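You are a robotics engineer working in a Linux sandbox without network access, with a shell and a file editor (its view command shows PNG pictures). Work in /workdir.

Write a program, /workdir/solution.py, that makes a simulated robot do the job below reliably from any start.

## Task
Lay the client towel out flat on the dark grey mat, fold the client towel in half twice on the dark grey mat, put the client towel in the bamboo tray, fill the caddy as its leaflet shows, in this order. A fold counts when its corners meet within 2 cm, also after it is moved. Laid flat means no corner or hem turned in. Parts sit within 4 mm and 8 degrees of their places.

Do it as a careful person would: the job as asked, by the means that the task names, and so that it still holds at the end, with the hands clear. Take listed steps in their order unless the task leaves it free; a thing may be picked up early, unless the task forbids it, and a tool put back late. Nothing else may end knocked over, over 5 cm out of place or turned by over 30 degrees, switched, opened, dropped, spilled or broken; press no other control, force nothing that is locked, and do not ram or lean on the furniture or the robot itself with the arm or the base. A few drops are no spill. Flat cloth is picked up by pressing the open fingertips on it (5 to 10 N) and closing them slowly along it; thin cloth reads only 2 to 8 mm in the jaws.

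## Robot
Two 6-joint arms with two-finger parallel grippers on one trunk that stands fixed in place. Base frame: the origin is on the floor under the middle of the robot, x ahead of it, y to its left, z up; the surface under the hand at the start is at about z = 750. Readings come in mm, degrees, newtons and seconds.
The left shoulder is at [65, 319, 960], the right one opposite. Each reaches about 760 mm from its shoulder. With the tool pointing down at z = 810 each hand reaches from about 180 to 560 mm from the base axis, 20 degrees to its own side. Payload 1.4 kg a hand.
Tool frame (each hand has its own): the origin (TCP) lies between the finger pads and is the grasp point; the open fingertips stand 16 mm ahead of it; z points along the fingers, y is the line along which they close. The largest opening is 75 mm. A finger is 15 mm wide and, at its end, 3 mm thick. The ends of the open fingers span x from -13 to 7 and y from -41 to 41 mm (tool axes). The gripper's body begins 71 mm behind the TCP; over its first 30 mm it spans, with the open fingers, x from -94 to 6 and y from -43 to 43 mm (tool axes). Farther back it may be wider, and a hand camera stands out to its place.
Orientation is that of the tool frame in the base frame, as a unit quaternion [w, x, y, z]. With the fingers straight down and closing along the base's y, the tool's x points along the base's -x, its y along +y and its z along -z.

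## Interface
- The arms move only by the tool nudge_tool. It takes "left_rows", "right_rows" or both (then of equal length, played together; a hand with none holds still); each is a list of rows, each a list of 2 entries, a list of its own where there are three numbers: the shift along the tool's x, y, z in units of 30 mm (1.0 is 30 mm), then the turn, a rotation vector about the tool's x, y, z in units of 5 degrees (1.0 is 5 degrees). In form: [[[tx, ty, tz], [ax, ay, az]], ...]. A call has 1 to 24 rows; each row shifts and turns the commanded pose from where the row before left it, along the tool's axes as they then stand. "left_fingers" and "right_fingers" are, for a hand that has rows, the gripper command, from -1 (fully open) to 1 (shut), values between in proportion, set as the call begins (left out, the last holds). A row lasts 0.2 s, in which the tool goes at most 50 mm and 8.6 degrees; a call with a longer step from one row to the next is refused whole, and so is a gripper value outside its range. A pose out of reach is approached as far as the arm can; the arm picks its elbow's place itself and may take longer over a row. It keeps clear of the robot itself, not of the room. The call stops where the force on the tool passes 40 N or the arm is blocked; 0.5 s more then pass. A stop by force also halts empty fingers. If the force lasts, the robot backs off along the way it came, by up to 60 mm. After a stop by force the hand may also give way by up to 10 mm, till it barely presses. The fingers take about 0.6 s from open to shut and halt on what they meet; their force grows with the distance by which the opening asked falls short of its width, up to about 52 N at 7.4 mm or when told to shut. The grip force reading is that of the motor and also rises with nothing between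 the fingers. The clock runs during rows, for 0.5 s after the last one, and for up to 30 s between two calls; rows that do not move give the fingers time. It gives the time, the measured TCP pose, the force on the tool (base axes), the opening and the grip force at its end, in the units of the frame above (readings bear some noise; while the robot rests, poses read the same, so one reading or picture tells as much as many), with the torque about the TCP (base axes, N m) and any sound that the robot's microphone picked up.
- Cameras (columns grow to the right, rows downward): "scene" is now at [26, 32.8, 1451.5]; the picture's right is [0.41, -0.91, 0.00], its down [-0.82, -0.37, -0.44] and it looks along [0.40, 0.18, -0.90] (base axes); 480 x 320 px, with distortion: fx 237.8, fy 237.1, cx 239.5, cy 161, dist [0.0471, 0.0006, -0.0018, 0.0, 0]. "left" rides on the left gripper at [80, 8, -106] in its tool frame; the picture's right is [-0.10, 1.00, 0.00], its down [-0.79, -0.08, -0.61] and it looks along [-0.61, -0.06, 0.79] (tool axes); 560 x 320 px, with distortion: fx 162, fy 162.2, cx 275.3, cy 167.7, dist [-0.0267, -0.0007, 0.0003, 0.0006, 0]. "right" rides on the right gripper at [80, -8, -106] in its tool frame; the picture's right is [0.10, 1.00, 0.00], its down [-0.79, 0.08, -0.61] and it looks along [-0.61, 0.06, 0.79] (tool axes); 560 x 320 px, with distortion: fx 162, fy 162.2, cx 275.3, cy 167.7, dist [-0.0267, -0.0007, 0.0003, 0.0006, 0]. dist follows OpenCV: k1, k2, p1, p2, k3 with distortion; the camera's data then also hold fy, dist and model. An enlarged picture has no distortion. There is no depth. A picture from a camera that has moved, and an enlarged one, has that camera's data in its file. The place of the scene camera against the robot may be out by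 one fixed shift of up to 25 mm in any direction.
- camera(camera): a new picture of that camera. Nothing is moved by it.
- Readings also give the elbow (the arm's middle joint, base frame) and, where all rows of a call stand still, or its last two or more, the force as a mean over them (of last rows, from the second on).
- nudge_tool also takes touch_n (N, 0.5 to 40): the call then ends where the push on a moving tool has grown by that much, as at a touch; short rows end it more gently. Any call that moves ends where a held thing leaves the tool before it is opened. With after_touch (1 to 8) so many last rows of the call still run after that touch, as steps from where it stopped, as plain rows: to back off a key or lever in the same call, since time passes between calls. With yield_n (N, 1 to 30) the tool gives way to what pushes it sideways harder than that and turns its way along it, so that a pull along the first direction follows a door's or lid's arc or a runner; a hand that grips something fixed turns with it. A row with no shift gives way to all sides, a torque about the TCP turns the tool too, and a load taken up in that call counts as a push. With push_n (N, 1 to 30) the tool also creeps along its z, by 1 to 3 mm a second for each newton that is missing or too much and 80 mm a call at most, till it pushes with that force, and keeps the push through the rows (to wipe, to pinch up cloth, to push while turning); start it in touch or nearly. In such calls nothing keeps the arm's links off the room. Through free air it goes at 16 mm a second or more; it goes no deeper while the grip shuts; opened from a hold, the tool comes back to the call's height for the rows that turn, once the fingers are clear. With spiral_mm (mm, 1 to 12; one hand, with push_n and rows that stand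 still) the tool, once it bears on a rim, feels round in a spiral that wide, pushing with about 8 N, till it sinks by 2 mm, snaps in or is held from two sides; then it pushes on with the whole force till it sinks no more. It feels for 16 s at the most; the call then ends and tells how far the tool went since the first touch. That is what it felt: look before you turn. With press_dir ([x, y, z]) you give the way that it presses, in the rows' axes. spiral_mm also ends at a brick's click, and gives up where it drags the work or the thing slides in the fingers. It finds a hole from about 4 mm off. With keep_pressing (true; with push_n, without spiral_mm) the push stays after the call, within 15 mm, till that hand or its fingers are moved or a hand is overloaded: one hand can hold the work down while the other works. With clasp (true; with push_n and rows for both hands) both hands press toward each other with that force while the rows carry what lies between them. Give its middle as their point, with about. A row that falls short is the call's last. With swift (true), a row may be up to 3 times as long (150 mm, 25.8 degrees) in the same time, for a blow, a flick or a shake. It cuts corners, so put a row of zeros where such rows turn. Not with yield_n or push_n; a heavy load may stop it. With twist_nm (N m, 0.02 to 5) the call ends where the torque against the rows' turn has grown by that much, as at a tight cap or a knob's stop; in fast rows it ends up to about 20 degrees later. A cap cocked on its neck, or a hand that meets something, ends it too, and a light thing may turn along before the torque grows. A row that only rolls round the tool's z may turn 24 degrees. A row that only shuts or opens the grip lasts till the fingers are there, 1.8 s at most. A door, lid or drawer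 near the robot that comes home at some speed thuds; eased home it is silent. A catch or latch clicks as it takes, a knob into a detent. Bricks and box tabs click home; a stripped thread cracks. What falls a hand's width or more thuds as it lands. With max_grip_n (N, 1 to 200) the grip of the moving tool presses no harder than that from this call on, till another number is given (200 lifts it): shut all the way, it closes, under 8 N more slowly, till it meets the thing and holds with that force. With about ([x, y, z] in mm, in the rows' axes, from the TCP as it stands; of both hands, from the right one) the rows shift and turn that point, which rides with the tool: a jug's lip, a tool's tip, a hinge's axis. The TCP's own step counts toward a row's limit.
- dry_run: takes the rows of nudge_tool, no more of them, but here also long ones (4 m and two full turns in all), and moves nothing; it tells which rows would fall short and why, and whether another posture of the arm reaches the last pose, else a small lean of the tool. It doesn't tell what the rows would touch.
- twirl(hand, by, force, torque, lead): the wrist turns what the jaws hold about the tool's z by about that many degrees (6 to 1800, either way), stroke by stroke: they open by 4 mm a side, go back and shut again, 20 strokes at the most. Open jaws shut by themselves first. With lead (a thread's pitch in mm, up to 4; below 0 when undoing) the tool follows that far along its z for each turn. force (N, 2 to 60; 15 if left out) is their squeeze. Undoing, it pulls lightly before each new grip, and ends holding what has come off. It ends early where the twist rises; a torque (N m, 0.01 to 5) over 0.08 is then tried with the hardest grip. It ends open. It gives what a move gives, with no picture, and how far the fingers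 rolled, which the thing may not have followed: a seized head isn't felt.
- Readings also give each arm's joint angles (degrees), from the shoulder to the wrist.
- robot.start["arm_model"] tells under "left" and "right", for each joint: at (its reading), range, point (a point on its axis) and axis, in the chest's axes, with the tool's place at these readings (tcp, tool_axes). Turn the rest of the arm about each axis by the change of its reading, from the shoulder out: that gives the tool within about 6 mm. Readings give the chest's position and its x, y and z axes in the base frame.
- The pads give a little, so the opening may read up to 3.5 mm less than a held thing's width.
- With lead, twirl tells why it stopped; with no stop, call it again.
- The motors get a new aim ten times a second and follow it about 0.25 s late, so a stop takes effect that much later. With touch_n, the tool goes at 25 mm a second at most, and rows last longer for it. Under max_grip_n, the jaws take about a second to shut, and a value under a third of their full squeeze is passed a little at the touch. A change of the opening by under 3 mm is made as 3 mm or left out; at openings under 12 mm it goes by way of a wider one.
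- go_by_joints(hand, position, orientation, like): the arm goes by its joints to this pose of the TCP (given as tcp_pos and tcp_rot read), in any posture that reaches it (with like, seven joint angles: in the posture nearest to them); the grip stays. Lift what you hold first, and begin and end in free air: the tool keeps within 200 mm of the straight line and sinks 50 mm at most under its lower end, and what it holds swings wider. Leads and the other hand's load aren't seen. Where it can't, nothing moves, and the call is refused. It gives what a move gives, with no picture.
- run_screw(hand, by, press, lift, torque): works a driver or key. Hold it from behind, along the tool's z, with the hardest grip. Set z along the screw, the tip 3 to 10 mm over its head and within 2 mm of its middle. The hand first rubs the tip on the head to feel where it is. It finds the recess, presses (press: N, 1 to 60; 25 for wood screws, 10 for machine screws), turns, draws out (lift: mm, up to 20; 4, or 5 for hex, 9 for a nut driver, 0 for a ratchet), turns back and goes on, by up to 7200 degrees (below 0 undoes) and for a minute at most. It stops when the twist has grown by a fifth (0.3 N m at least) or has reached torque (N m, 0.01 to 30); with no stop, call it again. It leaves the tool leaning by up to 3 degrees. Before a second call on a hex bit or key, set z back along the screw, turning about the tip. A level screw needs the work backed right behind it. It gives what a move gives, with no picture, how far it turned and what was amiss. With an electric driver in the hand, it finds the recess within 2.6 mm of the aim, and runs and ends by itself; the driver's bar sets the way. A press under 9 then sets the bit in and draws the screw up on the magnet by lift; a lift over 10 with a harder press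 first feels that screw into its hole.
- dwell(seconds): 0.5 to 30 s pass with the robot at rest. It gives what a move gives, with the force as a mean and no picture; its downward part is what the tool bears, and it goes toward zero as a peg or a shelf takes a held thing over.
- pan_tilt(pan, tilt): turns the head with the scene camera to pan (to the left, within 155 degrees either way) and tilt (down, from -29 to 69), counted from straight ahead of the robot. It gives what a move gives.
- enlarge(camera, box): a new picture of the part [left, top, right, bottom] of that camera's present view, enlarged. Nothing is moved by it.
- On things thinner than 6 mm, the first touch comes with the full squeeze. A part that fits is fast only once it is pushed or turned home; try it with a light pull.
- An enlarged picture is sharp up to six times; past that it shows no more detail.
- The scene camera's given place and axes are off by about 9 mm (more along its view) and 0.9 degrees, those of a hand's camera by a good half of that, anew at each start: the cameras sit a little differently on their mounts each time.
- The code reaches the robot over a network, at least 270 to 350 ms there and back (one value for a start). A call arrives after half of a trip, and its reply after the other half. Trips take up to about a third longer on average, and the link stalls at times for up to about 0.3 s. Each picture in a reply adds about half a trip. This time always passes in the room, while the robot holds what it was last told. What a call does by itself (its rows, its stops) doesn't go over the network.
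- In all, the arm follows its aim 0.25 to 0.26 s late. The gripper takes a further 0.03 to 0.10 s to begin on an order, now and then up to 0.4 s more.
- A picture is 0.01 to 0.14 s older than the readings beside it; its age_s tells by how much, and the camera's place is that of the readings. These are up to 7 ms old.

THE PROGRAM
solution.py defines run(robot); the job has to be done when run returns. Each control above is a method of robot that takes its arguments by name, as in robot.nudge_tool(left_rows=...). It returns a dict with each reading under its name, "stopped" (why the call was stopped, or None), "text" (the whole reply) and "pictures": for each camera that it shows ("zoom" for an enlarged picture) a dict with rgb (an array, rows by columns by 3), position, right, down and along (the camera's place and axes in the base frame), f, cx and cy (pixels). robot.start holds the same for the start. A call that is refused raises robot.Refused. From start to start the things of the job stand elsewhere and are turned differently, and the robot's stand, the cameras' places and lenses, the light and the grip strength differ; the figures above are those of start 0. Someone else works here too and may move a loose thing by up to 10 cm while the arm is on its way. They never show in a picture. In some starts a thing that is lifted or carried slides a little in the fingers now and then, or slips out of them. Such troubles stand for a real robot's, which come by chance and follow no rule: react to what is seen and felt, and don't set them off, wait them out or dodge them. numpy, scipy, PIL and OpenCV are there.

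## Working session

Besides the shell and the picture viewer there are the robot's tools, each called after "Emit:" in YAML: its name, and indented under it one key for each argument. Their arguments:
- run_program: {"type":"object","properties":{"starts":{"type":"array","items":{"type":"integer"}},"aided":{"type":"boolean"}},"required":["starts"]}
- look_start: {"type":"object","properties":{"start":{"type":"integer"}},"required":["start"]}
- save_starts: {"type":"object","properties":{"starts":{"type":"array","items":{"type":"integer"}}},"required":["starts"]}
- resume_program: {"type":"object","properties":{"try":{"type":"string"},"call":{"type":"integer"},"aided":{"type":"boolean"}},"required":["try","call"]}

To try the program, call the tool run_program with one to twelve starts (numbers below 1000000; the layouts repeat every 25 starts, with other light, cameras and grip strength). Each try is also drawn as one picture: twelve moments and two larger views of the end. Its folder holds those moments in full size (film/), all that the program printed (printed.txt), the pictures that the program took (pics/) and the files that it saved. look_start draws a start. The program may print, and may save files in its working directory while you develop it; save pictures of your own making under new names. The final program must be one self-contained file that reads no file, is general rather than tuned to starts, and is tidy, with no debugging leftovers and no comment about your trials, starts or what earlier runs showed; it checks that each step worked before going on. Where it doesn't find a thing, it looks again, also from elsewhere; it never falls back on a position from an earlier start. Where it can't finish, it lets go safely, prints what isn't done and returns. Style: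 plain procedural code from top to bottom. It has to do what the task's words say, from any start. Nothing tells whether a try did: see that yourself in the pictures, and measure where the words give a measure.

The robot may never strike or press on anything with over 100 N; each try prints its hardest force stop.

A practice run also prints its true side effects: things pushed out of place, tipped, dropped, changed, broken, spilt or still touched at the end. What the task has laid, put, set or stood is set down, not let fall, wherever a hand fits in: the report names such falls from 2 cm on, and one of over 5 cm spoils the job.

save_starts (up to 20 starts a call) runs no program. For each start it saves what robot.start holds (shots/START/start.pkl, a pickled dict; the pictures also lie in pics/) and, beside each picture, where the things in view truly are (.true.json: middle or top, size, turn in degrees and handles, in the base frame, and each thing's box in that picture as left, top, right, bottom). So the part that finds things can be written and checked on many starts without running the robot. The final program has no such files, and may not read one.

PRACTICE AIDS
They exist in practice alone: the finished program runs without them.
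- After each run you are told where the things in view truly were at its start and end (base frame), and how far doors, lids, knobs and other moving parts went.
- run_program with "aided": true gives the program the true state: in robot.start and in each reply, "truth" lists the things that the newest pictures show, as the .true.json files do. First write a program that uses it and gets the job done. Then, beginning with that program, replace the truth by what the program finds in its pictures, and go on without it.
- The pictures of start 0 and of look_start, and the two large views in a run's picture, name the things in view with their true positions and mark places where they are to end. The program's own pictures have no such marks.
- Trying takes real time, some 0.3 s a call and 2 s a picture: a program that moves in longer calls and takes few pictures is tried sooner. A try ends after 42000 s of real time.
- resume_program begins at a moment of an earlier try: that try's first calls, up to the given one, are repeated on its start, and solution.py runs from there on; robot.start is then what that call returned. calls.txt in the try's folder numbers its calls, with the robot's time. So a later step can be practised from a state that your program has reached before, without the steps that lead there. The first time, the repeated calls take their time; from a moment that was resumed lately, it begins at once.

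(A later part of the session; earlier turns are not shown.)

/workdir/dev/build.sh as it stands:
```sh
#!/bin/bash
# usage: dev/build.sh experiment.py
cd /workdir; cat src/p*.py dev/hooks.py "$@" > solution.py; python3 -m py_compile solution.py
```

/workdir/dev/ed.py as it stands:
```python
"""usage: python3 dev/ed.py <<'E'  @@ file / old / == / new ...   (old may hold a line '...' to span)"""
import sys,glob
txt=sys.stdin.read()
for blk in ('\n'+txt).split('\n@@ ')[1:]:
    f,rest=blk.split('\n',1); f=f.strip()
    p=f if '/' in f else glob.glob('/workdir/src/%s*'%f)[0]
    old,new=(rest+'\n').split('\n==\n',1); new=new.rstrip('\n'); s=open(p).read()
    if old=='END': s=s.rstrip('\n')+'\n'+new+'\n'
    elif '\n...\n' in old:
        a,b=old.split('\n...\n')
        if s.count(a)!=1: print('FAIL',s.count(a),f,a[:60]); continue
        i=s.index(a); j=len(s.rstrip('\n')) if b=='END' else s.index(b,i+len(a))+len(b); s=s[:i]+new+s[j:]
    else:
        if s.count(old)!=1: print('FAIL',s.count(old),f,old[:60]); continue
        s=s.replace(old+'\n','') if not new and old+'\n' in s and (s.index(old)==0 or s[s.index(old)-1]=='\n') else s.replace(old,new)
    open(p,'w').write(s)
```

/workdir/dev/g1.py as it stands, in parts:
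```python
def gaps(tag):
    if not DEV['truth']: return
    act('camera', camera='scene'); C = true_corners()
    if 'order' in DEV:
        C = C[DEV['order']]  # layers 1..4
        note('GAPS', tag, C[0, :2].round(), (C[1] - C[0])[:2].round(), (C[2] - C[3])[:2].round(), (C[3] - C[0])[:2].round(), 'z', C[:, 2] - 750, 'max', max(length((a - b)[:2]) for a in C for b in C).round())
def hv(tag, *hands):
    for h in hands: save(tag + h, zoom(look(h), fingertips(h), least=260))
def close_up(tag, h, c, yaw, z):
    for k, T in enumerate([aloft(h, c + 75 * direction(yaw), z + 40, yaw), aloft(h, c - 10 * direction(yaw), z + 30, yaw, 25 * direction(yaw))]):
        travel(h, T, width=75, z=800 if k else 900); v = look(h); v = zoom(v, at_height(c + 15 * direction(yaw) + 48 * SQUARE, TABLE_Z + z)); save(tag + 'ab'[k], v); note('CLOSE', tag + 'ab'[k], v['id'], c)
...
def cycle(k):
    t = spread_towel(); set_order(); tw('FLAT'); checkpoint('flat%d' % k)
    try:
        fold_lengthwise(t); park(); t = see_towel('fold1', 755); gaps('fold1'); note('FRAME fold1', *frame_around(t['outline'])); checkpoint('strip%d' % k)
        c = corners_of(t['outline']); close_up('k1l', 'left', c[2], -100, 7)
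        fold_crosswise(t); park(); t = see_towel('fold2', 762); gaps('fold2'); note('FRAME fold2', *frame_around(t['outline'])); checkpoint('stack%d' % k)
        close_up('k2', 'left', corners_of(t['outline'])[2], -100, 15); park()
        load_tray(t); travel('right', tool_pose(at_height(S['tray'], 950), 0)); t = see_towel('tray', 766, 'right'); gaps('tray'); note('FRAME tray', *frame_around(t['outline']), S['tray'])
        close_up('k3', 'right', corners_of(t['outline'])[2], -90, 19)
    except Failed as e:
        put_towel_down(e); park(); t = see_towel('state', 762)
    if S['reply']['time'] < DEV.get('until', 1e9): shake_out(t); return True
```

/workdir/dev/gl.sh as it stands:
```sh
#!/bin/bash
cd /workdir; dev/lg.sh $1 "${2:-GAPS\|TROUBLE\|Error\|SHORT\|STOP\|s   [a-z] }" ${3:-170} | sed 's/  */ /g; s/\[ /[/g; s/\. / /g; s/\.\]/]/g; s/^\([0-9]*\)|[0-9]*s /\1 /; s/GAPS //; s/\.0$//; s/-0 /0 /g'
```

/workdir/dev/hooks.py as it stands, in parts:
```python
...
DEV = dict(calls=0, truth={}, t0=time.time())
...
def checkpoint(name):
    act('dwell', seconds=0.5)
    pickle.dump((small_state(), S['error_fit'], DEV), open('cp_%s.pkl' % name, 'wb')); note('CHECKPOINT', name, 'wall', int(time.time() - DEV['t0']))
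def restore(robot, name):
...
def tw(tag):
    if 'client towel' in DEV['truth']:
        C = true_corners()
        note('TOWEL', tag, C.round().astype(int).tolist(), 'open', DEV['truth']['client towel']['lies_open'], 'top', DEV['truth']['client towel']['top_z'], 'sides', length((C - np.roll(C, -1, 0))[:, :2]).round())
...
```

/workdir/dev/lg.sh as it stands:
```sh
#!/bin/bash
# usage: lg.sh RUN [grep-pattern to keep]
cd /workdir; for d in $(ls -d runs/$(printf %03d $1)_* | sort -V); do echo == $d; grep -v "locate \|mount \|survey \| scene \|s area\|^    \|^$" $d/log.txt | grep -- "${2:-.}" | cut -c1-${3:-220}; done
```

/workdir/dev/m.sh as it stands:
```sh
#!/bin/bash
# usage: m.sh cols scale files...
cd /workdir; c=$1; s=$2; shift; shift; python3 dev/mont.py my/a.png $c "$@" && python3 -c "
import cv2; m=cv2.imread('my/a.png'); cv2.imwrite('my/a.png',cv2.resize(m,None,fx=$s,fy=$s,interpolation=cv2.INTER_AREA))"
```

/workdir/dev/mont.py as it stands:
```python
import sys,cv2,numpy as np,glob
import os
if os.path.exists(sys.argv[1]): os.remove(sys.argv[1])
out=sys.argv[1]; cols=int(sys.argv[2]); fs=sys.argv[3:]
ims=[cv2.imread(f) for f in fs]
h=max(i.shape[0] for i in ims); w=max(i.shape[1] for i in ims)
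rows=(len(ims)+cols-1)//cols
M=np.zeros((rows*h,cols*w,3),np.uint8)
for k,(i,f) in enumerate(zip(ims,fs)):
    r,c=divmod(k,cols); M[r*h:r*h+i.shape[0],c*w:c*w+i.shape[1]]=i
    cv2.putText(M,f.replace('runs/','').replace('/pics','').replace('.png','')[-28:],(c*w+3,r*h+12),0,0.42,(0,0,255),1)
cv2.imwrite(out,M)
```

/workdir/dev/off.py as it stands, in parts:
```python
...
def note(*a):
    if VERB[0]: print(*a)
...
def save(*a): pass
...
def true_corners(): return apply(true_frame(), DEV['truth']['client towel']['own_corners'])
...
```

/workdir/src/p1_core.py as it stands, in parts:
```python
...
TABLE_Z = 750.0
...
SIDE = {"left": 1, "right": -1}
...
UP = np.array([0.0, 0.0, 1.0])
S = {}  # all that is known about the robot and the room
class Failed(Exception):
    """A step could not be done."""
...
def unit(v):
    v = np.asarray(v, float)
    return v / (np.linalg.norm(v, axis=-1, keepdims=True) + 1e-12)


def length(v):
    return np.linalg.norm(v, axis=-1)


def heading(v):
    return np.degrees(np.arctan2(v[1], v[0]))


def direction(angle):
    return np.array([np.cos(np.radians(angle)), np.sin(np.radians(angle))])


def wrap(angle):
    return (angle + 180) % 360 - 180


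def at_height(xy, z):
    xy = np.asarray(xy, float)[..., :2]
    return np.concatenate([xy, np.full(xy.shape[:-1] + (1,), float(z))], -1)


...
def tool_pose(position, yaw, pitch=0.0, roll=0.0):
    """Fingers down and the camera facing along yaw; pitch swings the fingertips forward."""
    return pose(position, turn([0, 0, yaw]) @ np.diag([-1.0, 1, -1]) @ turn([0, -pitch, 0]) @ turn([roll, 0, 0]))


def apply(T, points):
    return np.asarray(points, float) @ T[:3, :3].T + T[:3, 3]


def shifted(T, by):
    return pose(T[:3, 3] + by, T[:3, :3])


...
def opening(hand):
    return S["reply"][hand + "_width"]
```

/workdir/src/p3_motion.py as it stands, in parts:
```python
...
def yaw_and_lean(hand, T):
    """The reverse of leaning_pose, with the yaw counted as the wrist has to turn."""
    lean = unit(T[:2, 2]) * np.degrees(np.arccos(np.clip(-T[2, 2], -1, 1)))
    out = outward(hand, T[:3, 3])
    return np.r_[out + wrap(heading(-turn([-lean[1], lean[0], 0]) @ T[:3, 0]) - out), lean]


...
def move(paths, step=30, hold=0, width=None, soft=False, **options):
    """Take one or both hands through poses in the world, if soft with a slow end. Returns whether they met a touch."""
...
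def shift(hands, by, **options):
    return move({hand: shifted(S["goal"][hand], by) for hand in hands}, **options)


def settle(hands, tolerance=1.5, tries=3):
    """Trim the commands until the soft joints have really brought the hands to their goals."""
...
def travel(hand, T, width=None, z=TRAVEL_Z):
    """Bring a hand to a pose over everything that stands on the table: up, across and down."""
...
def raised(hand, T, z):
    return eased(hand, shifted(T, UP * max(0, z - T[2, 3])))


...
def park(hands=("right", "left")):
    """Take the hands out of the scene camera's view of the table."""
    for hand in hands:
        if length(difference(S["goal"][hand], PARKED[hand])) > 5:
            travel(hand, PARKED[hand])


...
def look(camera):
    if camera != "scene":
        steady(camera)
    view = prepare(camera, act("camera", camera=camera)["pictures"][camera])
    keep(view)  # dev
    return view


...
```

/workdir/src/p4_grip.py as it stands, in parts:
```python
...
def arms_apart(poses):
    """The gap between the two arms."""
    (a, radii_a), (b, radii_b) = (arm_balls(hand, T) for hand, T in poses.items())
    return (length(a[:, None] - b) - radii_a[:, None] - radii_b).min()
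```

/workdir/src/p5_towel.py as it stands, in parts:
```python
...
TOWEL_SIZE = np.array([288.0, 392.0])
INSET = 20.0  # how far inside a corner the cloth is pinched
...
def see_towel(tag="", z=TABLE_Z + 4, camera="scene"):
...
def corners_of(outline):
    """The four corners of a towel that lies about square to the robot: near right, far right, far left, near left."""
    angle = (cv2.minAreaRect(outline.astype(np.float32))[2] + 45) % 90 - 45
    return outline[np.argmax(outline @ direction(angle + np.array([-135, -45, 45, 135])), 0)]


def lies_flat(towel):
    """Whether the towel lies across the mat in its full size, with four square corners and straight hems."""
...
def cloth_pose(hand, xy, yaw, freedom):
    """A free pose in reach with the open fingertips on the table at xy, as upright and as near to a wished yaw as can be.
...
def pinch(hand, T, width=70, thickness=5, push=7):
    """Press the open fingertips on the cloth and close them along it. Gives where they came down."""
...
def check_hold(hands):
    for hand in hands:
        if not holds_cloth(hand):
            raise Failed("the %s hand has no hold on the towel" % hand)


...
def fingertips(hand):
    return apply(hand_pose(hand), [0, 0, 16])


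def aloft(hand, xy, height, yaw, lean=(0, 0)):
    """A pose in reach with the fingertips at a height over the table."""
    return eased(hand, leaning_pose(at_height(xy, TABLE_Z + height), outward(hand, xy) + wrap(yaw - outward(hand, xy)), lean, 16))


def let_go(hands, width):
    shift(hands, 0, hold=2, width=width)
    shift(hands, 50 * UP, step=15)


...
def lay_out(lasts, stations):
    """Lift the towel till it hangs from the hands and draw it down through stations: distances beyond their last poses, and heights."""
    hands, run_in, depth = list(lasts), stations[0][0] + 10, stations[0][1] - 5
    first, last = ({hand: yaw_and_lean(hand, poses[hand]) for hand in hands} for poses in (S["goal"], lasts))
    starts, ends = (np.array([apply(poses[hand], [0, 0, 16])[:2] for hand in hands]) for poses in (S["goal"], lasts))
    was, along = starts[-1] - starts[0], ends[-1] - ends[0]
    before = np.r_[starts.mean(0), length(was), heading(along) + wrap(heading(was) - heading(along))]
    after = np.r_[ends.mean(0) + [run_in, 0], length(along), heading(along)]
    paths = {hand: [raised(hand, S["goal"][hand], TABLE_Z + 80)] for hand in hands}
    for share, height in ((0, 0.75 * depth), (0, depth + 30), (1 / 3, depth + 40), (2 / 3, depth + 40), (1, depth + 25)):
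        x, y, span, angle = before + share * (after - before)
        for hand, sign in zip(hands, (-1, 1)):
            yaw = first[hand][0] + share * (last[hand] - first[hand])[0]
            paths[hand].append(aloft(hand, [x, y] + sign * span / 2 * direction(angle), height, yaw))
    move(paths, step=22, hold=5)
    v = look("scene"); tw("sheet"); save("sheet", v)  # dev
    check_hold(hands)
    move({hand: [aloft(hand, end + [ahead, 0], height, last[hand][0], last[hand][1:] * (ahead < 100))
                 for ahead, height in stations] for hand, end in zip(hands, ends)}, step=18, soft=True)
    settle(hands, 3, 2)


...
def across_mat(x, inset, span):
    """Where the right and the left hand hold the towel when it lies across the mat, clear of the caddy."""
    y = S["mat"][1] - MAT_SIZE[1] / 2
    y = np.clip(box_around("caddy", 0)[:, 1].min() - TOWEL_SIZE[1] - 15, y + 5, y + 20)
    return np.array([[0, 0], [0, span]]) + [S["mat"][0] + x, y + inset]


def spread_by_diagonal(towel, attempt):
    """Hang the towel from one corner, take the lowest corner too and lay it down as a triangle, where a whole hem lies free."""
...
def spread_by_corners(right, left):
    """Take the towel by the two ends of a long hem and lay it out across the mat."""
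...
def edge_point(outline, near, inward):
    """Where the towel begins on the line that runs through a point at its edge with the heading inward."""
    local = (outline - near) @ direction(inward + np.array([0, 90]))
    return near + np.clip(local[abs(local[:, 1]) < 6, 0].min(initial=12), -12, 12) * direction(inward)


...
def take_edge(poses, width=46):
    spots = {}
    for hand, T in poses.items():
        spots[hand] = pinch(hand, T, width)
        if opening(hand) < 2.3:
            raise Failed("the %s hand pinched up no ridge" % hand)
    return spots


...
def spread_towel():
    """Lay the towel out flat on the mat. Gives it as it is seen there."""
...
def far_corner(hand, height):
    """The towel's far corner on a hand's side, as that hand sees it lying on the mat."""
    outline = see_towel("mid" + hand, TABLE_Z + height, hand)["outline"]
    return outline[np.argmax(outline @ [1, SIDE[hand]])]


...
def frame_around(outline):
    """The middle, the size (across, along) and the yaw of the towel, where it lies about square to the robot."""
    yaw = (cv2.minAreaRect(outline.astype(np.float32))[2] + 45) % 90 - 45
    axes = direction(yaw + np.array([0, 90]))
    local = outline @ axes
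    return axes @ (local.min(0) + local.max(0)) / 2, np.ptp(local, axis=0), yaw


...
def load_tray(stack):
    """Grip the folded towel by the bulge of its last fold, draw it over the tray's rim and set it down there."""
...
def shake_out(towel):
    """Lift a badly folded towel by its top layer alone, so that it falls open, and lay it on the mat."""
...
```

```bash
cd /workdir; python3 dev/ed.py <<'E'
@@ p5
FLAP = 29.0  # how far from an edge a ridge is pinched up to turn it over: so narrow a flap springs open again
RUN_OUT = [(60, 50), (20, 20), (0, 12)]  # the end of the way on which the towel is laid out
STAGGER = 19.0  # the first fold is laid askew by this much, as its lower layer has the longer way round the second fold
==
FLAP = 29.0  # how far from an edge a ridge is pinched up
@@ p5
for pitch in range(-20, 46, 5)
==
for pitch in range(-20, 41, 5)
@@ p5
def smooth_down(lasts):
...
def work_edge():
==
def smooth_down(hands, width):
    """Set the pinched cloth down and stroke the fingertips apart on it, without pressing."""
    for hand in hands:
        shift([hand], -25 * UP, step=4, touch_n=4)
    shift(hands, 2 * UP)
    shift(hands, 0, hold=1, width=width / 2)
    let_go(hands, width)


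def lay_out(lasts, stations, rises=((0, 0.75), (0, 1.1), (1 / 3, 1.13), (2 / 3, 1.13), (1, 1.07))):
    """Lift the towel till it hangs from the hands and draw it down through stations: distances beyond their last poses, and heights.

    The rises are shares of the way to the first station and of its height."""
    hands, (run_in, depth) = list(lasts), stations[0]
    first, last = ({hand: yaw_and_lean(hand, poses[hand]) for hand in hands} for poses in (S["goal"], lasts))
    starts, ends = (np.array([apply(poses[hand], [0, 0, 16])[:2] for hand in hands]) for poses in (S["goal"], lasts))
    was, along = starts[-1] - starts[0], ends[-1] - ends[0]
    before = np.r_[starts.mean(0), length(was), heading(along) + wrap(heading(was) - heading(along))]
    after = np.r_[ends.mean(0) + [1.04 * run_in, 0], length(along), heading(along)]
    paths = {hand: [raised(hand, S["goal"][hand], TABLE_Z + 70)] for hand in hands}
    for share, height in rises:
        x, y, span, angle = before + share * (after - before)
        for hand, sign in zip(hands, (-1, 1)):
            yaw, *lean = first[hand] + share * (last[hand] - first[hand])
            paths[hand].append(aloft(hand, [x, y] + sign * span / 2 * direction(angle), height * depth, yaw, lean))
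    note("apart", [int(arms_apart(dict(zip(hands, P)))) for P in zip(*paths.values())])  # dev
    move(paths, step=20, hold=6)
    v = look("scene"); tw("sheet"); save("sheet", v)  # dev
    check_hold(hands)
    move({hand: [aloft(hand, end + [ahead, 0], height, last[hand][0], last[hand][1:]) for ahead, height in stations]
          for hand, end in zip(hands, ends)}, step=18, soft=True)
    settle(hands, 3, 2)


def work_edge():
@@ p5
    lay_out({"right": right, "left": left}, [(240, 230), (195, 200)] + RUN_OUT)
    smooth_down({"right": right, "left": left})
==
    lay_out({"right": right, "left": left}, [(240, 230), (195, 200), (60, 50), (20, 24), (0, 16)])
    smooth_down(list(SIDE), 70)
@@ p5
    ends = across_mat(-135, 0.7 * INSET
==
    ends = across_mat(-130, 0.7 * INSET
@@ p5
    lasts = {hand: last for hand, (_, last) in plans.items()}
    lay_out(lasts, [(305, 290), (255, 260)] + RUN_OUT)
    smooth_down(lasts)
==
    lay_out({hand: last for hand, (_, last) in plans.items()}, [(305, 290), (255, 260), (60, 50), (20, 24), (0, 16)])
    smooth_down(list(SIDE), 70)
@@ p5
def far_hem_poses(outline, right, left):
...
def put_towel_down(trouble):
==
def ridge_poses(outline, right, left, yaws):
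    """The poses in which the hands pinch up a ridge along an edge, next to its corners; None if one has no room.

    Their yaws count from the edge's heading."""
    along, poses = heading(left - right), {}
    inward = along + 90 * np.sign((outline.mean(0) - right) @ direction(along + 90))
    for hand, corner, yaw in zip(("right", "left"), (right, left), yaws):
        edge = edge_point(outline, corner - 23 * SIDE[hand] * direction(along), inward)
        poses[hand] = cloth_pose(hand, edge + FLAP * direction(inward), along + yaw, 0)[1]
    return None if any(T is None for T in poses.values()) else poses


def pinch_ridge(hand, T, layers=1):
    spot = pinch(hand, T, DEV.get("width", 46), 5 * layers)
    if opening(hand) < 2.3:
        raise Failed("the %s hand pinched up no ridge" % hand)
    return spot


def spread_by_hem(poses, far):
    """Lay the towel out anew, the same way up, by a ridge along its far or near hem. That leaves the corners smooth."""
    right, left = (pinch_ridge(hand, T) for hand, T in poses.items())
    sign = 1 if far else -1
    ends = across_mat(27 + 122 * sign, 23, max(length(left - right), 342))
    lay_out({hand: aloft(hand, end, 0, -90 * SIDE[hand]) for hand, end in zip(poses, ends)},
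            [(-sign * back, height) for back, height in ((285, 283), (228, 250), (60, 58), (0, 28), (0, 16))])
    hv("hem", "left")  # dev
    smooth_down(list(SIDE), 46)


def put_towel_down(trouble):
@@ p5
            _, right, left, far = max(hems, key=lambda hem: hem[0] + 0.3 * hem[3])
            poses = far_hem_poses(towel["outline"], right["at"], left["at"]) if far and towel["share"] > 0.8 else None
            if poses:
                spread_by_hem(poses)
            else:
                spread_by_corners(right, left)
==
            _, right, left, far = max(hems, key=lambda hem: hem[0] + 0.3 * (hem[3] != held_far))
            poses = ridge_poses(towel["outline"], right["at"], left["at"], (0, 180)) if towel["share"] > 0.7 else None
            held_far = bool(poses and far)
            if poses:
                spread_by_hem(poses, far)
            else:
                spread_by_corners(right, left)
@@ p5
    hem_tries, mishaps = 0, 0
==
    hem_tries, mishaps, held_far = 0, 0, False
@@ p5
            if not hem_tries:
                spread_by_diagonal(towel, mishaps)
==
            if not hem_tries:
                held_far = False
                spread_by_diagonal(towel, mishaps)
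@@ p5
def far_corner(hand, height):
...
def slide_tray(place):
==
def far_corner(hand, height):
    """The towel's far corner on a hand's side, as that hand sees it lying on the mat."""
    outline = see_towel("mid" + hand, TABLE_Z + height, hand)["outline"]
    return outline[np.argmax(outline @ [1, 0.7 * SIDE[hand]])]


def fold_in_half(towel, layers):
    """Lift the towel by its right edge, lay one half down towards the robot and the other half back on top of it."""
    near, far = corners_of(towel["outline"])[:2]
    half, poses = TOWEL_SIZE[-layers] / 2, ridge_poses(towel["outline"], near, far, (0, -10))
    if not poses:
        raise Failed("the hands have no room at the towel's edge")
    spots = {"right": pinch_ridge("right", poses["right"], layers)}
    yaw, *lean = yaw_and_lean("right", poses["right"])
    move({"right": [shifted(S["goal"]["right"], 12 * UP),  # it leans out of the left hand's way
                    aloft("right", spots["right"], 18, yaw - 10, lean + 50 * direction(yaw + 90))]}, step=12)
    note("apart", arms_apart({"right": S["goal"]["right"], "left": poses["left"]}))  # dev
    spots["left"] = pinch_ridge("left", poses["left"], layers)
    hv("pp", "left", "right")  # dev
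    seats = {hand: (spot - (near + far) / 2) @ unit(far - near) for hand, spot in spots.items()}
    leans, y = {"right": (0, 35), "left": (0, -5)}, max(S["mat"][1] - 205, 85) - seats["right"]
    lay_out({hand: aloft(hand, (S["mat"][0] - 120, y + seat), 0, 90, leans[hand]) for hand, seat in seats.items()},
            [(half + 83, 2 * half - 2), (half - 9, 2 * half - 48), (0, 0.7 * half)], ((0.3, 0.4), (0.65, 0.65), (1, 0.85), (1, 1.06)))
    right, left = far_corner("right", 5 * layers), far_corner("left", 5 * layers)
    note("ENDS", seats, right, left); gaps("mid")  # dev
    axes = direction(heading(left - right) + np.array([0, 90]))
    arc = [(half - (half - 25) * ahead, (half - 25) * up) for ahead, up in ((0.19, 0.83), (0.61, 0.62), (0.92, 0.35))] + [(22, 22)]
    move({hand: [aloft(hand, (left + right) / 2 + axes @ [seat + SIDE[hand], back], height + 8 * (layers - 1), 90, leans[hand])
                 for back, height in arc] for hand, seat in seats.items()}, step=13, soft=True)
    settle(list(poses), 2)
    check_hold(poses)
    hv("laid", *spots); gaps("laid")  # dev
    let_go(list(poses), 50)


def slide_tray(place):
@@ dev/g1.py
def set_order():
...
    if S['reply']['time'] < DEV.get('until', 1e9): shake_out(t); return True
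==
def set_order():
    C = true_corners()[:, :2]
    nr, fr, fl, nl = np.argmax(C @ direction(np.array([-135, -45, 45, 135])), 0); DEV['order'] = [fr, fl, nl, nr]
def cycle(k):
    t = spread_towel(); set_order(); tw('FLAT'); checkpoint('flat%d' % k)
    try:
        fold_in_half(t, 1); park(); t = see_towel('fold1', 755); gaps('fold1'); note('FRAME fold1', *frame_around(t['outline'])); checkpoint('strip%d' % k)
        fold_in_half(t, 2); park(); t = see_towel('fold2', 762); gaps('fold2'); note('FRAME fold2', *frame_around(t['outline'])); checkpoint('stack%d' % k)
        close_up('k2', 'left', corners_of(t['outline'])[2], -100, 15); park()
        load_tray(t); travel('right', tool_pose(at_height(S['tray'], 950), 0)); t = see_towel('tray', 766, 'right'); gaps('tray'); note('FRAME tray', *frame_around(t['outline']), S['tray'])
        close_up('k3', 'right', corners_of(t['outline'])[2], -90, 19)
    except Failed as e:
        put_towel_down(e); park(); t = see_towel('state', 762)
    if S['reply']['time'] < DEV.get('until', 1e9): shake_out(t); return True
E
grep -h CHECKPOINT runs/064_start{5,16,9}/log.txt; sed -n '/^def back_off/,/^def /p' src/p7_parts.py; cat src/p9_main.py
cat > dev/r.py <<'E'
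def run(robot):
    restore(robot, 'flat0'); DEV['stop'] = robot.start['time'] + 560; DEV['until'] = 0; DEV['troubles'] = 0; DEV['limit'] = 0
    try:
        t = see_towel('state'); c = corners_of(t['outline'])
        spread_by_hem(ridge_poses(t['outline'], c[1], c[2], (0, 180)), True)
        cycle(1)
    except Exception:
        note(traceback.format_exc()[-600:])
E
dev/build.sh dev/g1.py dev/r.py
```

```text
82|157s CHECKPOINT room wall 365
200|450s CHECKPOINT flat0 wall 977
253|555s CHECKPOINT strip0 wall 1192
293|626s CHECKPOINT stack0 wall 1310
80|160s CHECKPOINT room wall 367
235|520s CHECKPOINT flat0 wall 1094
283|620s CHECKPOINT strip0 wall 1325
321|693s CHECKPOINT stack0 wall 1466
77|152s CHECKPOINT room wall 367
414|955s CHECKPOINT flat0 wall 2032
462|1052s CHECKPOINT strip0 wall 2218
502|1121s CHECKPOINT stack0 wall 2355
def back_off(trouble):
    """After a mishap: open the hands where they are and raise them."""
    print("Looking again, because", trouble)
    note("TROUBLE", trouble)  # dev
    S["held"] = None
    for hand in SIDE:
        if S["goal"][hand][2, 3] < TRAVEL_Z or opening(hand) < 35:
            shift([hand], 0, hold=2, width=min(75, opening(hand) + 16))
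            move({hand: raised(hand, S["goal"][hand], TRAVEL_Z)}, step=15)


def fill_caddy():

# ---------------------------------------------------------------- the job

def begin(robot):
    S.clear()
    S.update(robot=robot, reply=robot.start, white={}, scene_fix=np.eye(4), error_fit={}, parts={}, placed=set(), held=None, heap=None)
    for key in ("sightings", "given_mount", "mount", "aim", "goal", "trim", "adrift"):
        S[key] = {}
    for hand in SIDE:
        S["aim"][hand] = S["goal"][hand] = read_pose(hand)
        S["mount"][hand] = S["given_mount"][hand] = np.linalg.inv(read_pose(hand)) @ given_pose(robot.start["pictures"][hand])
        S["sightings"][hand], S["trim"][hand], S["adrift"][hand] = [], np.zeros(6), True


def get_bearings():
    survey_table()
    y = S["mat"][1]
    calibrate_hand("left", [(300, y + 50, 920, 0, 0), (380, y + 300, 930, 35, 0), (480, y, 900, 0, 15),
                            (380, y + 80, 900, -70, 0), (380, y - 80, 900, 60, 0)])
    park()
    calibrate_hand("right", [(330, -400, 930, 0, 0), (300, -20, 920, 20, 0), (280, 110, 900, 20, 10), (330, 130, 900, 90, 25)])
    S["stand"] = np.mean([expected_error(hand, tool_pose([280, 200 * side, 800], 0))[0][0] for hand, side in SIDE.items()])
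    park()
```

Emit:
resume_program:
  try: "064_start5"
  call: 200
  aided: true

```text
start 5: the program ran to its end; ended at 1012 s after 235 calls; force stops 0; side effects: towel tray was pushed out of place; client towel is still touched; picture: runs/066_start5/film.png
truly, at the start (base frame, mm): client towel middle [281.0, 161.0, 780.0], its own corners [[181.0, 144.0, 753.0], [311.0, 174.0, 753.0], [417.0, 168.0, 753.0], [174.0, 161.0, 792.0]], 18% lying open; dark grey mat top [380.0, 250.0, 750.0], turned -90.0 degrees; bamboo tray top [340.0, -19.0, 754.0], turned -80.0 degrees; manicure caddy middle [464.0, 684.0, 770.0], turned 7.0 degrees; base coat bottle middle [264.0, 700.0, 797.0], turned -6.0 degrees; cherry polish bottle middle [479.0, 529.0, 797.0], turned -80.0 degrees; top coat bottle middle [207.0, 574.0, 797.0], turned -41.0 degrees; nail prep bottle middle [428.0, 533.0, 797.0], turned -52.0 degrees; small oil bottle middle [353.0, 568.0, 797.0], turned -30.0 degrees; hand cream tube middle [200.0, 675.0, 800.0], turned 124.0 degrees; nail dusting brush middle [263.0, 515.0, 796.0], turned -93.0 degrees; bamboo tray middle [340.0, -19.0, 760.0], turned -80.0 degrees; caddy board middle [338.0, 603.0, 754.0], turned -94.0 degrees
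truly, at the end (base frame, mm): client towel middle [471.0, 199.0, 816.0], its own corners [[344.0, 16.0, 753.0], [529.0, 302.0, 753.0], [526.0, 328.0, 939.0], [467.0, 121.0, 753.0]], 33% lying open; dark grey mat top [380.0, 250.0, 750.0], turned -90.0 degrees; manicure caddy middle [464.0, 684.0, 770.0], turned 7.0 degrees; base coat bottle middle [264.0, 700.0, 797.0], turned -6.0 degrees; cherry polish bottle middle [479.0, 529.0, 797.0], turned -80.0 degrees; top coat bottle middle [207.0, 574.0, 797.0], turned -41.0 degrees; nail prep bottle middle [428.0, 533.0, 797.0], turned -52.0 degrees; small oil bottle middle [353.0, 568.0, 797.0], turned -30.0 degrees; hand cream tube middle [200.0, 675.0, 800.0], turned 124.0 degrees; nail dusting brush middle [263.0, 515.0, 796.0], turned -93.0 degrees; bamboo tray middle [381.0, -224.0, 760.0], turned -3.0 degrees; caddy leaflet middle [732.0, 526.0, 883.0], turned -91.0 degrees; caddy board middle [338.0, 603.0, 754.0], turned -94.0 degrees
```

```bash
cd /workdir; dev/gl.sh 66 "GAPS\|TROUBLE\|Error\|SHORT\|STOP\|s   [a-z] \|apart\|pinch\|FLAT\|TOWEL state\|ENDS\|FRAME\|scoop"; tail -3 runs/066*/log.txt | cut -c1-200; dev/m.sh 5 0.7 /workdir/runs/066*/s_*.png
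```

```text
== runs/066_start5
202 TOWEL state [[496, 22, 755], [492, 421, 753], [207, 418, 759], [199, 32, 761]] open 0.99 top 763.0 sides [399 285 386 297]
213 pinch right [470.2 38.6 764.5] [90.7 -0.3 25 ] [-2.3 0 7.3] [-2.8 0.1 3.2] shut [-0.1 4.7 3.1] w 7.5
223 pinch left [466.1 396.7 766 ] [-89.3 0 0 ] [-2.3 0.6 7 ] [-3 0.6 4.7] shut [-3.5 2.5 5 ] w 4
223 apart [202, 212, 218, 197, 170, 144]
248 TOWEL state [[551, 33, 759], [532, 421, 753], [271, 429, 759], [269, 33, 759]] open 0.96 top 775.0 sides [388 261 396 282]
248 FLAT? [271 32.6 551.3 36.4 532 421.4 273 430.4] [280.4 385.6 259.1 397.9] [True, True, True, True] 13.23 -3.65
258 pinch right [534.4 40.2 762.3] [76.4 9.4 38.9] [1.1 0.1 16.9] [-0.3 -0.2 8 ] shut [4.7 6.6 4.2] w 4.2
268 pinch left [516.3 408.7 766 ] [-96.7 0 0 ] [1.3 0.4 6.6] [0.6 0.6 4.7] shut [-2.7 3.7 4.2] w 4.5
268 apart [232, 235, 239, 223, 204, 188]
290 TOWEL state [[244, 20, 762], [247, 413, 763], [406, 423, 753], [425, 30, 753]] open 0.79 top 767.0 sides [393 159 393 181]
290 FLAT? [212.6 20.3 444.4 30.7 423.6 429.9 210.9 414.3] [232.1 399.8 213.3 394 ] [True, True, True, True] 12.29 -11.31
301 pinch right [418.5 49.6 765.8] [93 -0.5 10 ] [-0.6 -0.2 7.4] [-1.8 -0.1 3.6] shut [3.3 2.2 3.6] w 7.3
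309 pinch left [400 405.7 766 ] [-87 0 0] [-2.2 0.1 7.5] [-2.5 -0.1 5.7] shut [3.9 2.1 6 ] w 7.3
309 apart [176, 191, 197, 186, 165, 146]
332 TOWEL state [[271, 33, 753], [294, 431, 753], [501, 418, 754], [511, 36, 753]] open 0.86 top 787.0 sides [399 207 382 240]
332 FLAT? [271.6 32.4 536 29.3 529 427.9 293.8 430.4] [264.5 398.7 235.2 398.5] [True, True, True, True] 10.13 -18.96
341 pinch right [299 54.5 766 ] [86.6 0 0 ] [-0.7 -0.1 4.6] [-0.1 -0.6 2.5] shut [1.2 -1.7 3 ] w 3.9
351 pinch left [319.1 406.5 766 ] [-93.4 0 0 ] [-4.8 0 5.8] [-4.8 0.4 4.3] shut [-1.8 1.4 4.5] w 4
351 apart [158, 168, 173, 184, 190, 187]
374 TOWEL state [[237, 29, 753], [234, 417, 753], [460, 426, 753], [472, 32, 753]] open 0.88 top 771.0 sides [388 226 394 235]
374 FLAT? [236.7 28.5 489.7 31 478.6 430.1 234.4 416.1] [253 399.3 244.6 387.6] [True, True, True, True] 12.06 -19.51
383 pinch right [464.1 46.5 764.5] [91.7 -0.7 25 ] [2 1.6 8.1] [0.5 1.4 4.5] shut [3.9 5 3.4] w 7.3
392 pinch left [454.9 407.1 766 ] [-88.3 0 0 ] [-2 1.1 7.8] [-2.6 1.3 6.1] shut [1.6 3.4 6.4] w 5.2
392 apart [205, 216, 221, 200, 173, 148]
417 TOWEL state [[274, 37, 753], [289, 431, 753], [508, 422, 753], [508, 37, 753]] open 0.87 top 773.0 sides [394 219 385 234]
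417 FLAT? [274 37.4 535.9 31.4 546.5 434.1 288.9 430.3] [262 402.9 257.6 393.2] [True, True, True, True] 8.21 -8.54
426 pinch left [533.5 418.9 766 ] [-97.4 0 0 ] [-0.7 1.1 7.5] [-0.9 1.2 4.7] shut [-1.5 6.6 7.2] w 4.5
RuntimeError: time is up
                                                  ^^^^^^^^^^^^^^^^^^^^^^^^^^^^^^^^
RuntimeError: time is up
```

View /workdir/my/a.png

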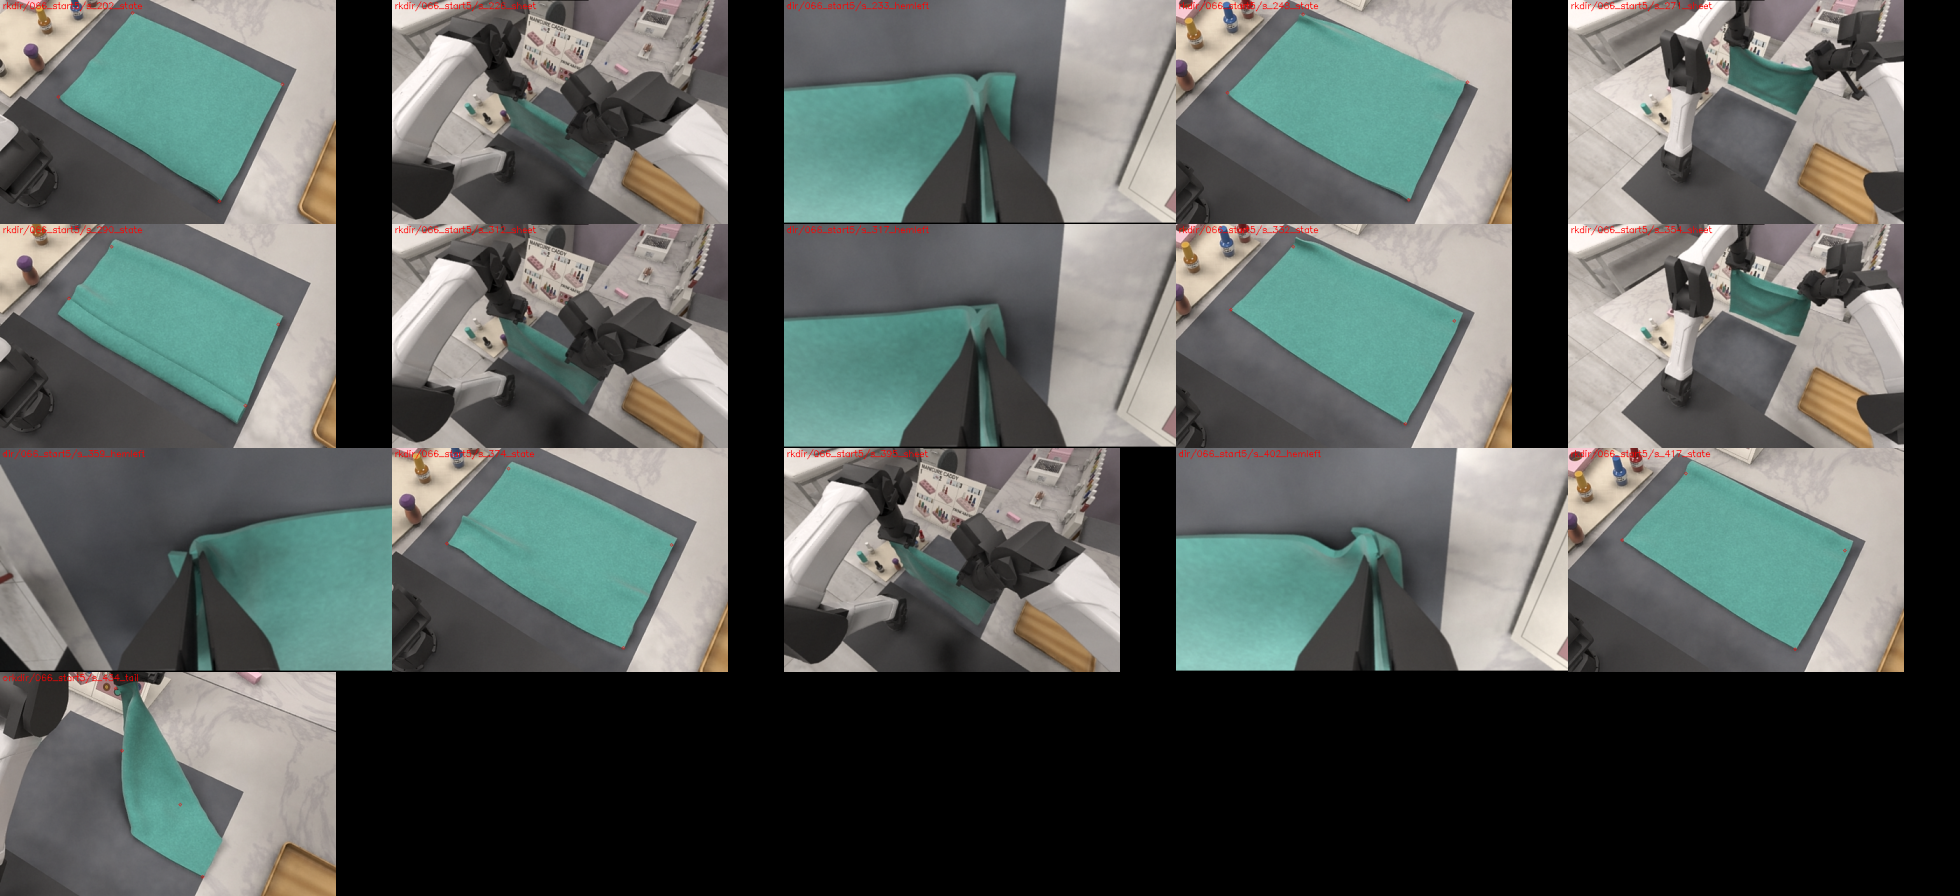

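```bash
cd /workdir; dev/gl.sh 66 "TOWEL sheet"; python3 - <<'E'
import cv2,numpy as np
d='/workdir/runs/066_start5/'
a=cv2.resize(cv2.imread(d+'s_354_sheet.png')[40:190,200:380],None,fx=4,fy=4,interpolation=cv2.INTER_CUBIC)
b=cv2.resize(cv2.imread(d+'s_248_state.png'),(900,600),interpolation=cv2.INTER_CUBIC)
cv2.imwrite('/workdir/my/a.png',np.hstack([a,b]))
E
grep -l "scoop" dev/*.py; head -c 600 dev/e7.py
```

```text
== runs/066_start5
226 TOWEL sheet [[206, 33, 1059], [235, 422, 1038], [207, 437, 810], [193, 44, 790]] open 0.12 top 1063.0 sides [390 32 393 17]
271 TOWEL sheet [[542, 35, 1062], [546, 413, 1052], [532, 423, 828], [536, 28, 818]] open 0.13 top 1083.0 sides [378 17 395 9]
312 TOWEL sheet [[176, 41, 810], [200, 435, 829], [218, 422, 1027], [215, 43, 1043]] open 0.15 top 1069.0 sides [395 22 379 39]
354 TOWEL sheet [[561, 38, 1038], [550, 400, 1029], [529, 411, 804], [549, 22, 827]] open 0.15 top 1067.0 sides [362 24 390 20]
395 TOWEL sheet [[190, 41, 813], [229, 430, 827], [207, 423, 1034], [215, 46, 1045]] open 0.11 top 1065.0 sides [391 23 377 25]
exec(open('/workdir/dev/off.py').read())
r=sys.argv[1]; last=None
for i in ids(r):
    if not int(sys.argv[2])<=i<=int(sys.argv[3]): continue
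    d=pickle.load(open(rdir(r)+'/v/%d.pkl'%i,'rb')); v=d['view']
    if v['camera']!='scene': print(i,v['reading'][:3,3],d['S']['reply'].get('time'),d['S']['reply']['left_tcp_pos'],v.get('age_s'),d['S']['reply']['left_joint angles'])
```

View /workdir/my/a.png

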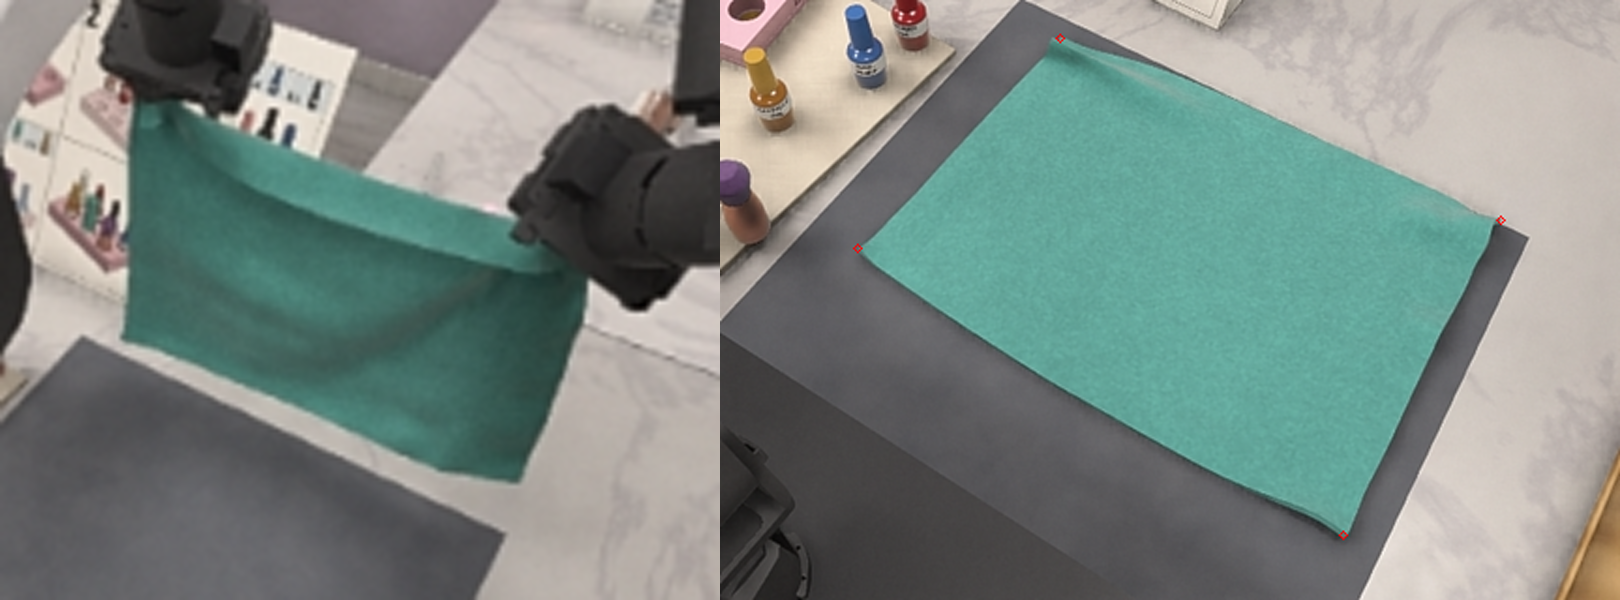

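```bash
cd /workdir; python3 dev/ed.py <<'E'
@@ p5
    """Set the pinched cloth down and stroke the fingertips apart on it, without pressing."""
...
    let_go(hands, width)
==
    """Set the pinched cloth down and stroke the fingertips lightly apart on it, which takes the ridge out."""
    for hand in hands:
        shift([hand], -25 * UP, step=4, touch_n=5)
        for gap in (None, 0.35 * width, 0.7 * width, width):
            shift([hand], 0, hold=2, width=gap, push_n=5, press_dir=(-S["goal"][hand][2, :3]).tolist())
            note("  smooth", hand, fingertips(hand), S["reply"][hand + "_ft_force"])  # dev
    shift(hands, 50 * UP, step=15)
E
cat > dev/r.py <<'E'
def run(robot):
    restore(robot, 'flat0'); DEV['stop'] = robot.start['time'] + 400; DEV['until'] = 0; DEV['troubles'] = 0; DEV['limit'] = 0
    try:
        t = see_towel('state'); c = corners_of(t['outline'])
        spread_by_hem(ridge_poses(t['outline'], c[1], c[2], (0, 180)), True)
        park(); t = see_towel('state'); lies_flat(t); set_order(); checkpoint('flat1')
        fold_in_half(t, 1); park(); t = see_towel('fold1', 755); gaps('fold1'); note('FRAME fold1', *frame_around(t['outline'])); checkpoint('strip1')
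        fold_in_half(t, 2); park(); t = see_towel('fold2', 762); gaps('fold2'); note('FRAME fold2', *frame_around(t['outline'])); checkpoint('stack1')
    except Exception:
        note(traceback.format_exc()[-600:])
E
dev/build.sh dev/g1.py dev/r.py
cat > dev/sh.sh <<'E'
#!/bin/bash
# usage: sh.sh RUN cols scale [pattern]
cd /workdir; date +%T; r=$(printf %03d $1); dev/gl.sh $1 "${4:-GAPS\|apart\|pinch\|FLAT\|TOWEL state\|ENDS\|FRAME\|scoop\|smooth}\|CHECKP\|TROUBLE\|Error\|Failed\|SHORT\|STOP\|s   [a-z] "; dev/m.sh $2 $3 /workdir/runs/${r}_*/s_*.png
E
chmod +x dev/sh.sh
```

```text
(no output)
```

Emit:
resume_program:
  try: "064_start5"
  call: 200
  aided: true

```text
start 5: the program ran to its end; ended at 777 s after 169 calls; force stops 0; side effects: towel tray was pushed out of place; picture: runs/067_start5/film.png
truly, at the start (base frame, mm): client towel middle [281.0, 161.0, 780.0], its own corners [[181.0, 144.0, 753.0], [311.0, 174.0, 753.0], [417.0, 168.0, 753.0], [174.0, 161.0, 792.0]], 18% lying open; dark grey mat top [380.0, 250.0, 750.0], turned -90.0 degrees; bamboo tray top [340.0, -19.0, 754.0], turned -80.0 degrees; manicure caddy middle [464.0, 684.0, 770.0], turned 7.0 degrees; base coat bottle middle [264.0, 700.0, 797.0], turned -6.0 degrees; cherry polish bottle middle [479.0, 529.0, 797.0], turned -80.0 degrees; top coat bottle middle [207.0, 574.0, 797.0], turned -41.0 degrees; nail prep bottle middle [428.0, 533.0, 797.0], turned -52.0 degrees; small oil bottle middle [353.0, 568.0, 797.0], turned -30.0 degrees; hand cream tube middle [200.0, 675.0, 800.0], turned 124.0 degrees; nail dusting brush middle [263.0, 515.0, 796.0], turned -93.0 degrees; bamboo tray middle [340.0, -19.0, 760.0], turned -80.0 degrees; caddy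 board middle [338.0, 603.0, 754.0], turned -94.0 degrees
truly, at the end (base frame, mm): client towel middle [418.0, 126.0, 767.0], its own corners [[444.0, 286.0, 753.0], [492.0, 166.0, 753.0], [351.0, -10.0, 753.0], [561.0, 184.0, 753.0]], 35% lying open; dark grey mat top [380.0, 250.0, 750.0], turned -90.0 degrees; bamboo tray top [381.0, -224.0, 754.0], turned -3.0 degrees; manicure caddy middle [464.0, 684.0, 770.0], turned 7.0 degrees; base coat bottle middle [264.0, 700.0, 797.0], turned -6.0 degrees; cherry polish bottle middle [479.0, 529.0, 797.0], turned -80.0 degrees; top coat bottle middle [207.0, 574.0, 797.0], turned -41.0 degrees; nail prep bottle middle [428.0, 533.0, 797.0], turned -52.0 degrees; small oil bottle middle [353.0, 568.0, 797.0], turned -30.0 degrees; hand cream tube middle [200.0, 675.0, 800.0], turned 124.0 degrees; nail dusting brush middle [263.0, 515.0, 796.0], turned -93.0 degrees; bamboo tray middle [381.0, -224.0, 760.0], turned -3.0 degrees; caddy board middle [338.0, 603.0, 754.0], turned -94.0 degrees
```

```bash
cd /workdir; dev/sh.sh 67 5 0.7
```

```text
22:42:29
== runs/067_start5
202 TOWEL state [[496, 22, 755], [492, 421, 753], [207, 418, 759], [199, 32, 761]] open 0.99 top 763.0 sides [399 285 386 297]
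213 pinch right [470.2 38.1 764.5] [90.7 -0.3 25 ] [0.1 1.8 7.2] [-0.3 1.8 2.7] shut [0.6 6.2 3.4] w 4.3
221 pinch left [466.1 397.2 766 ] [-89.3 0 0 ] [-0.6 -0.3 6.5] [-1.3 0.3 5 ] shut [-1.8 2.3 5 ] w 4
221 apart [203, 212, 217, 197, 170, 143]
233 smooth left [509.6 404.1 756.6] [-4.7, -0.9, 4.3]
234 smooth left [510.2 404.1 756 ] [1.3, -0.7, 5.7]
235 smooth left [510.8 404.8 755.7] [2.4, -1.2, 7.9]
236 smooth left [511.6 405.3 755.7] [2.6, -1.3, 6.6]
238 smooth right [508.8 56.3 761.7] [0.2, 0.2, 4.5]
239 smooth right [511.8 58.5 760.2] [3.2, 2.5, 6.4]
240 smooth right [517.1 59.9 762.5] [-0.5, 0.3, 6.1]
241 smooth right [519.7 61 764.6] [-2.7, -3.0, 6.6]
251 TOWEL state [[528, 25, 754], [554, 415, 754], [273, 432, 759], [256, 36, 759]] open 0.95 top 767.0 sides [391 282 396 272]
251 FLAT? [256.9 36.6 528.4 25.9 551.5 414.7 274.5 433.8] [271.7 389.4 277.7 397.5] [True, True, True, True] 13.4 -3.46
252 CHECKPOINT flat1 wall 264
260 pinch right [281 63.2 766 ] [-2.3 0 0 ] [-1.6 -2.2 3.1] [-1.4 -2.5 1.4] shut [-2.2 1.5 1.7] w 4.3
261 apart 48.64
272 pinch left [502.5 55.9 765.5] [-12.3 14.7 -3.2] [1 -0.6 8.2] [1 -0.4 4.1] shut [3.1 -1.4 4.5] w 6
277 apart [48, 68, 86, 133, 141]
288 ENDS {'right': -114.30224297080626, 'left': 113.9176042377055} [463 70.5] [445.1 364.3]
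289 mid [259 346] [190 20] [214 -12] [-2 -264] z [122 3 3 116] max 348
298 laid [438 365] [13 2] [18 -29] [15 -266] z [9 3 3 8] max 298
309 fold1 [452 360] [-1 7] [-12 -22] [31 -268] z [16 3 3 7] max 298
309 FRAME fold1 [381.4 215.7] [205.3 304.2] 3.55
310 CHECKPOINT strip1 wall 560
319 pinch right [311.9 90.9 766 ] [2.6 0 0 ] [-1 -0.3 8 ] [-1.6 -0.4 5.2] shut [-1.4 0 4.7] w 3.3
320 apart 18.54
331 pinch left [446.5 96.7 766 ] [-7.4 0 0 ] [-0.1 -0.6 8.6] [-0.7 -0.5 5.8] shut [-2.2 -0.7 6 ] w 2.5
336 apart [17, 28, 3, 33, 45]
345 ENDS {'right': -69.13512100464449, 'left': 66.63305964075889} [463.6 87 ] [498.4 147.9]
346 mid [412 282] [64 -113] [77 -244] [-143 -52] z [3 3 3 86] max 303
357 laid [423 281] [51 -112] [-173 -214] [100 -85] z [3 3 3 10] max 308
368 fold2 [424 280] [48 -120] [-210 -194] [117 -102] z [3 3 3 3] max 310
368 FRAME fold2 [420.7 122.3] [205.8 304 ] -10.83
369 CHECKPOINT stack1 wall 846
```

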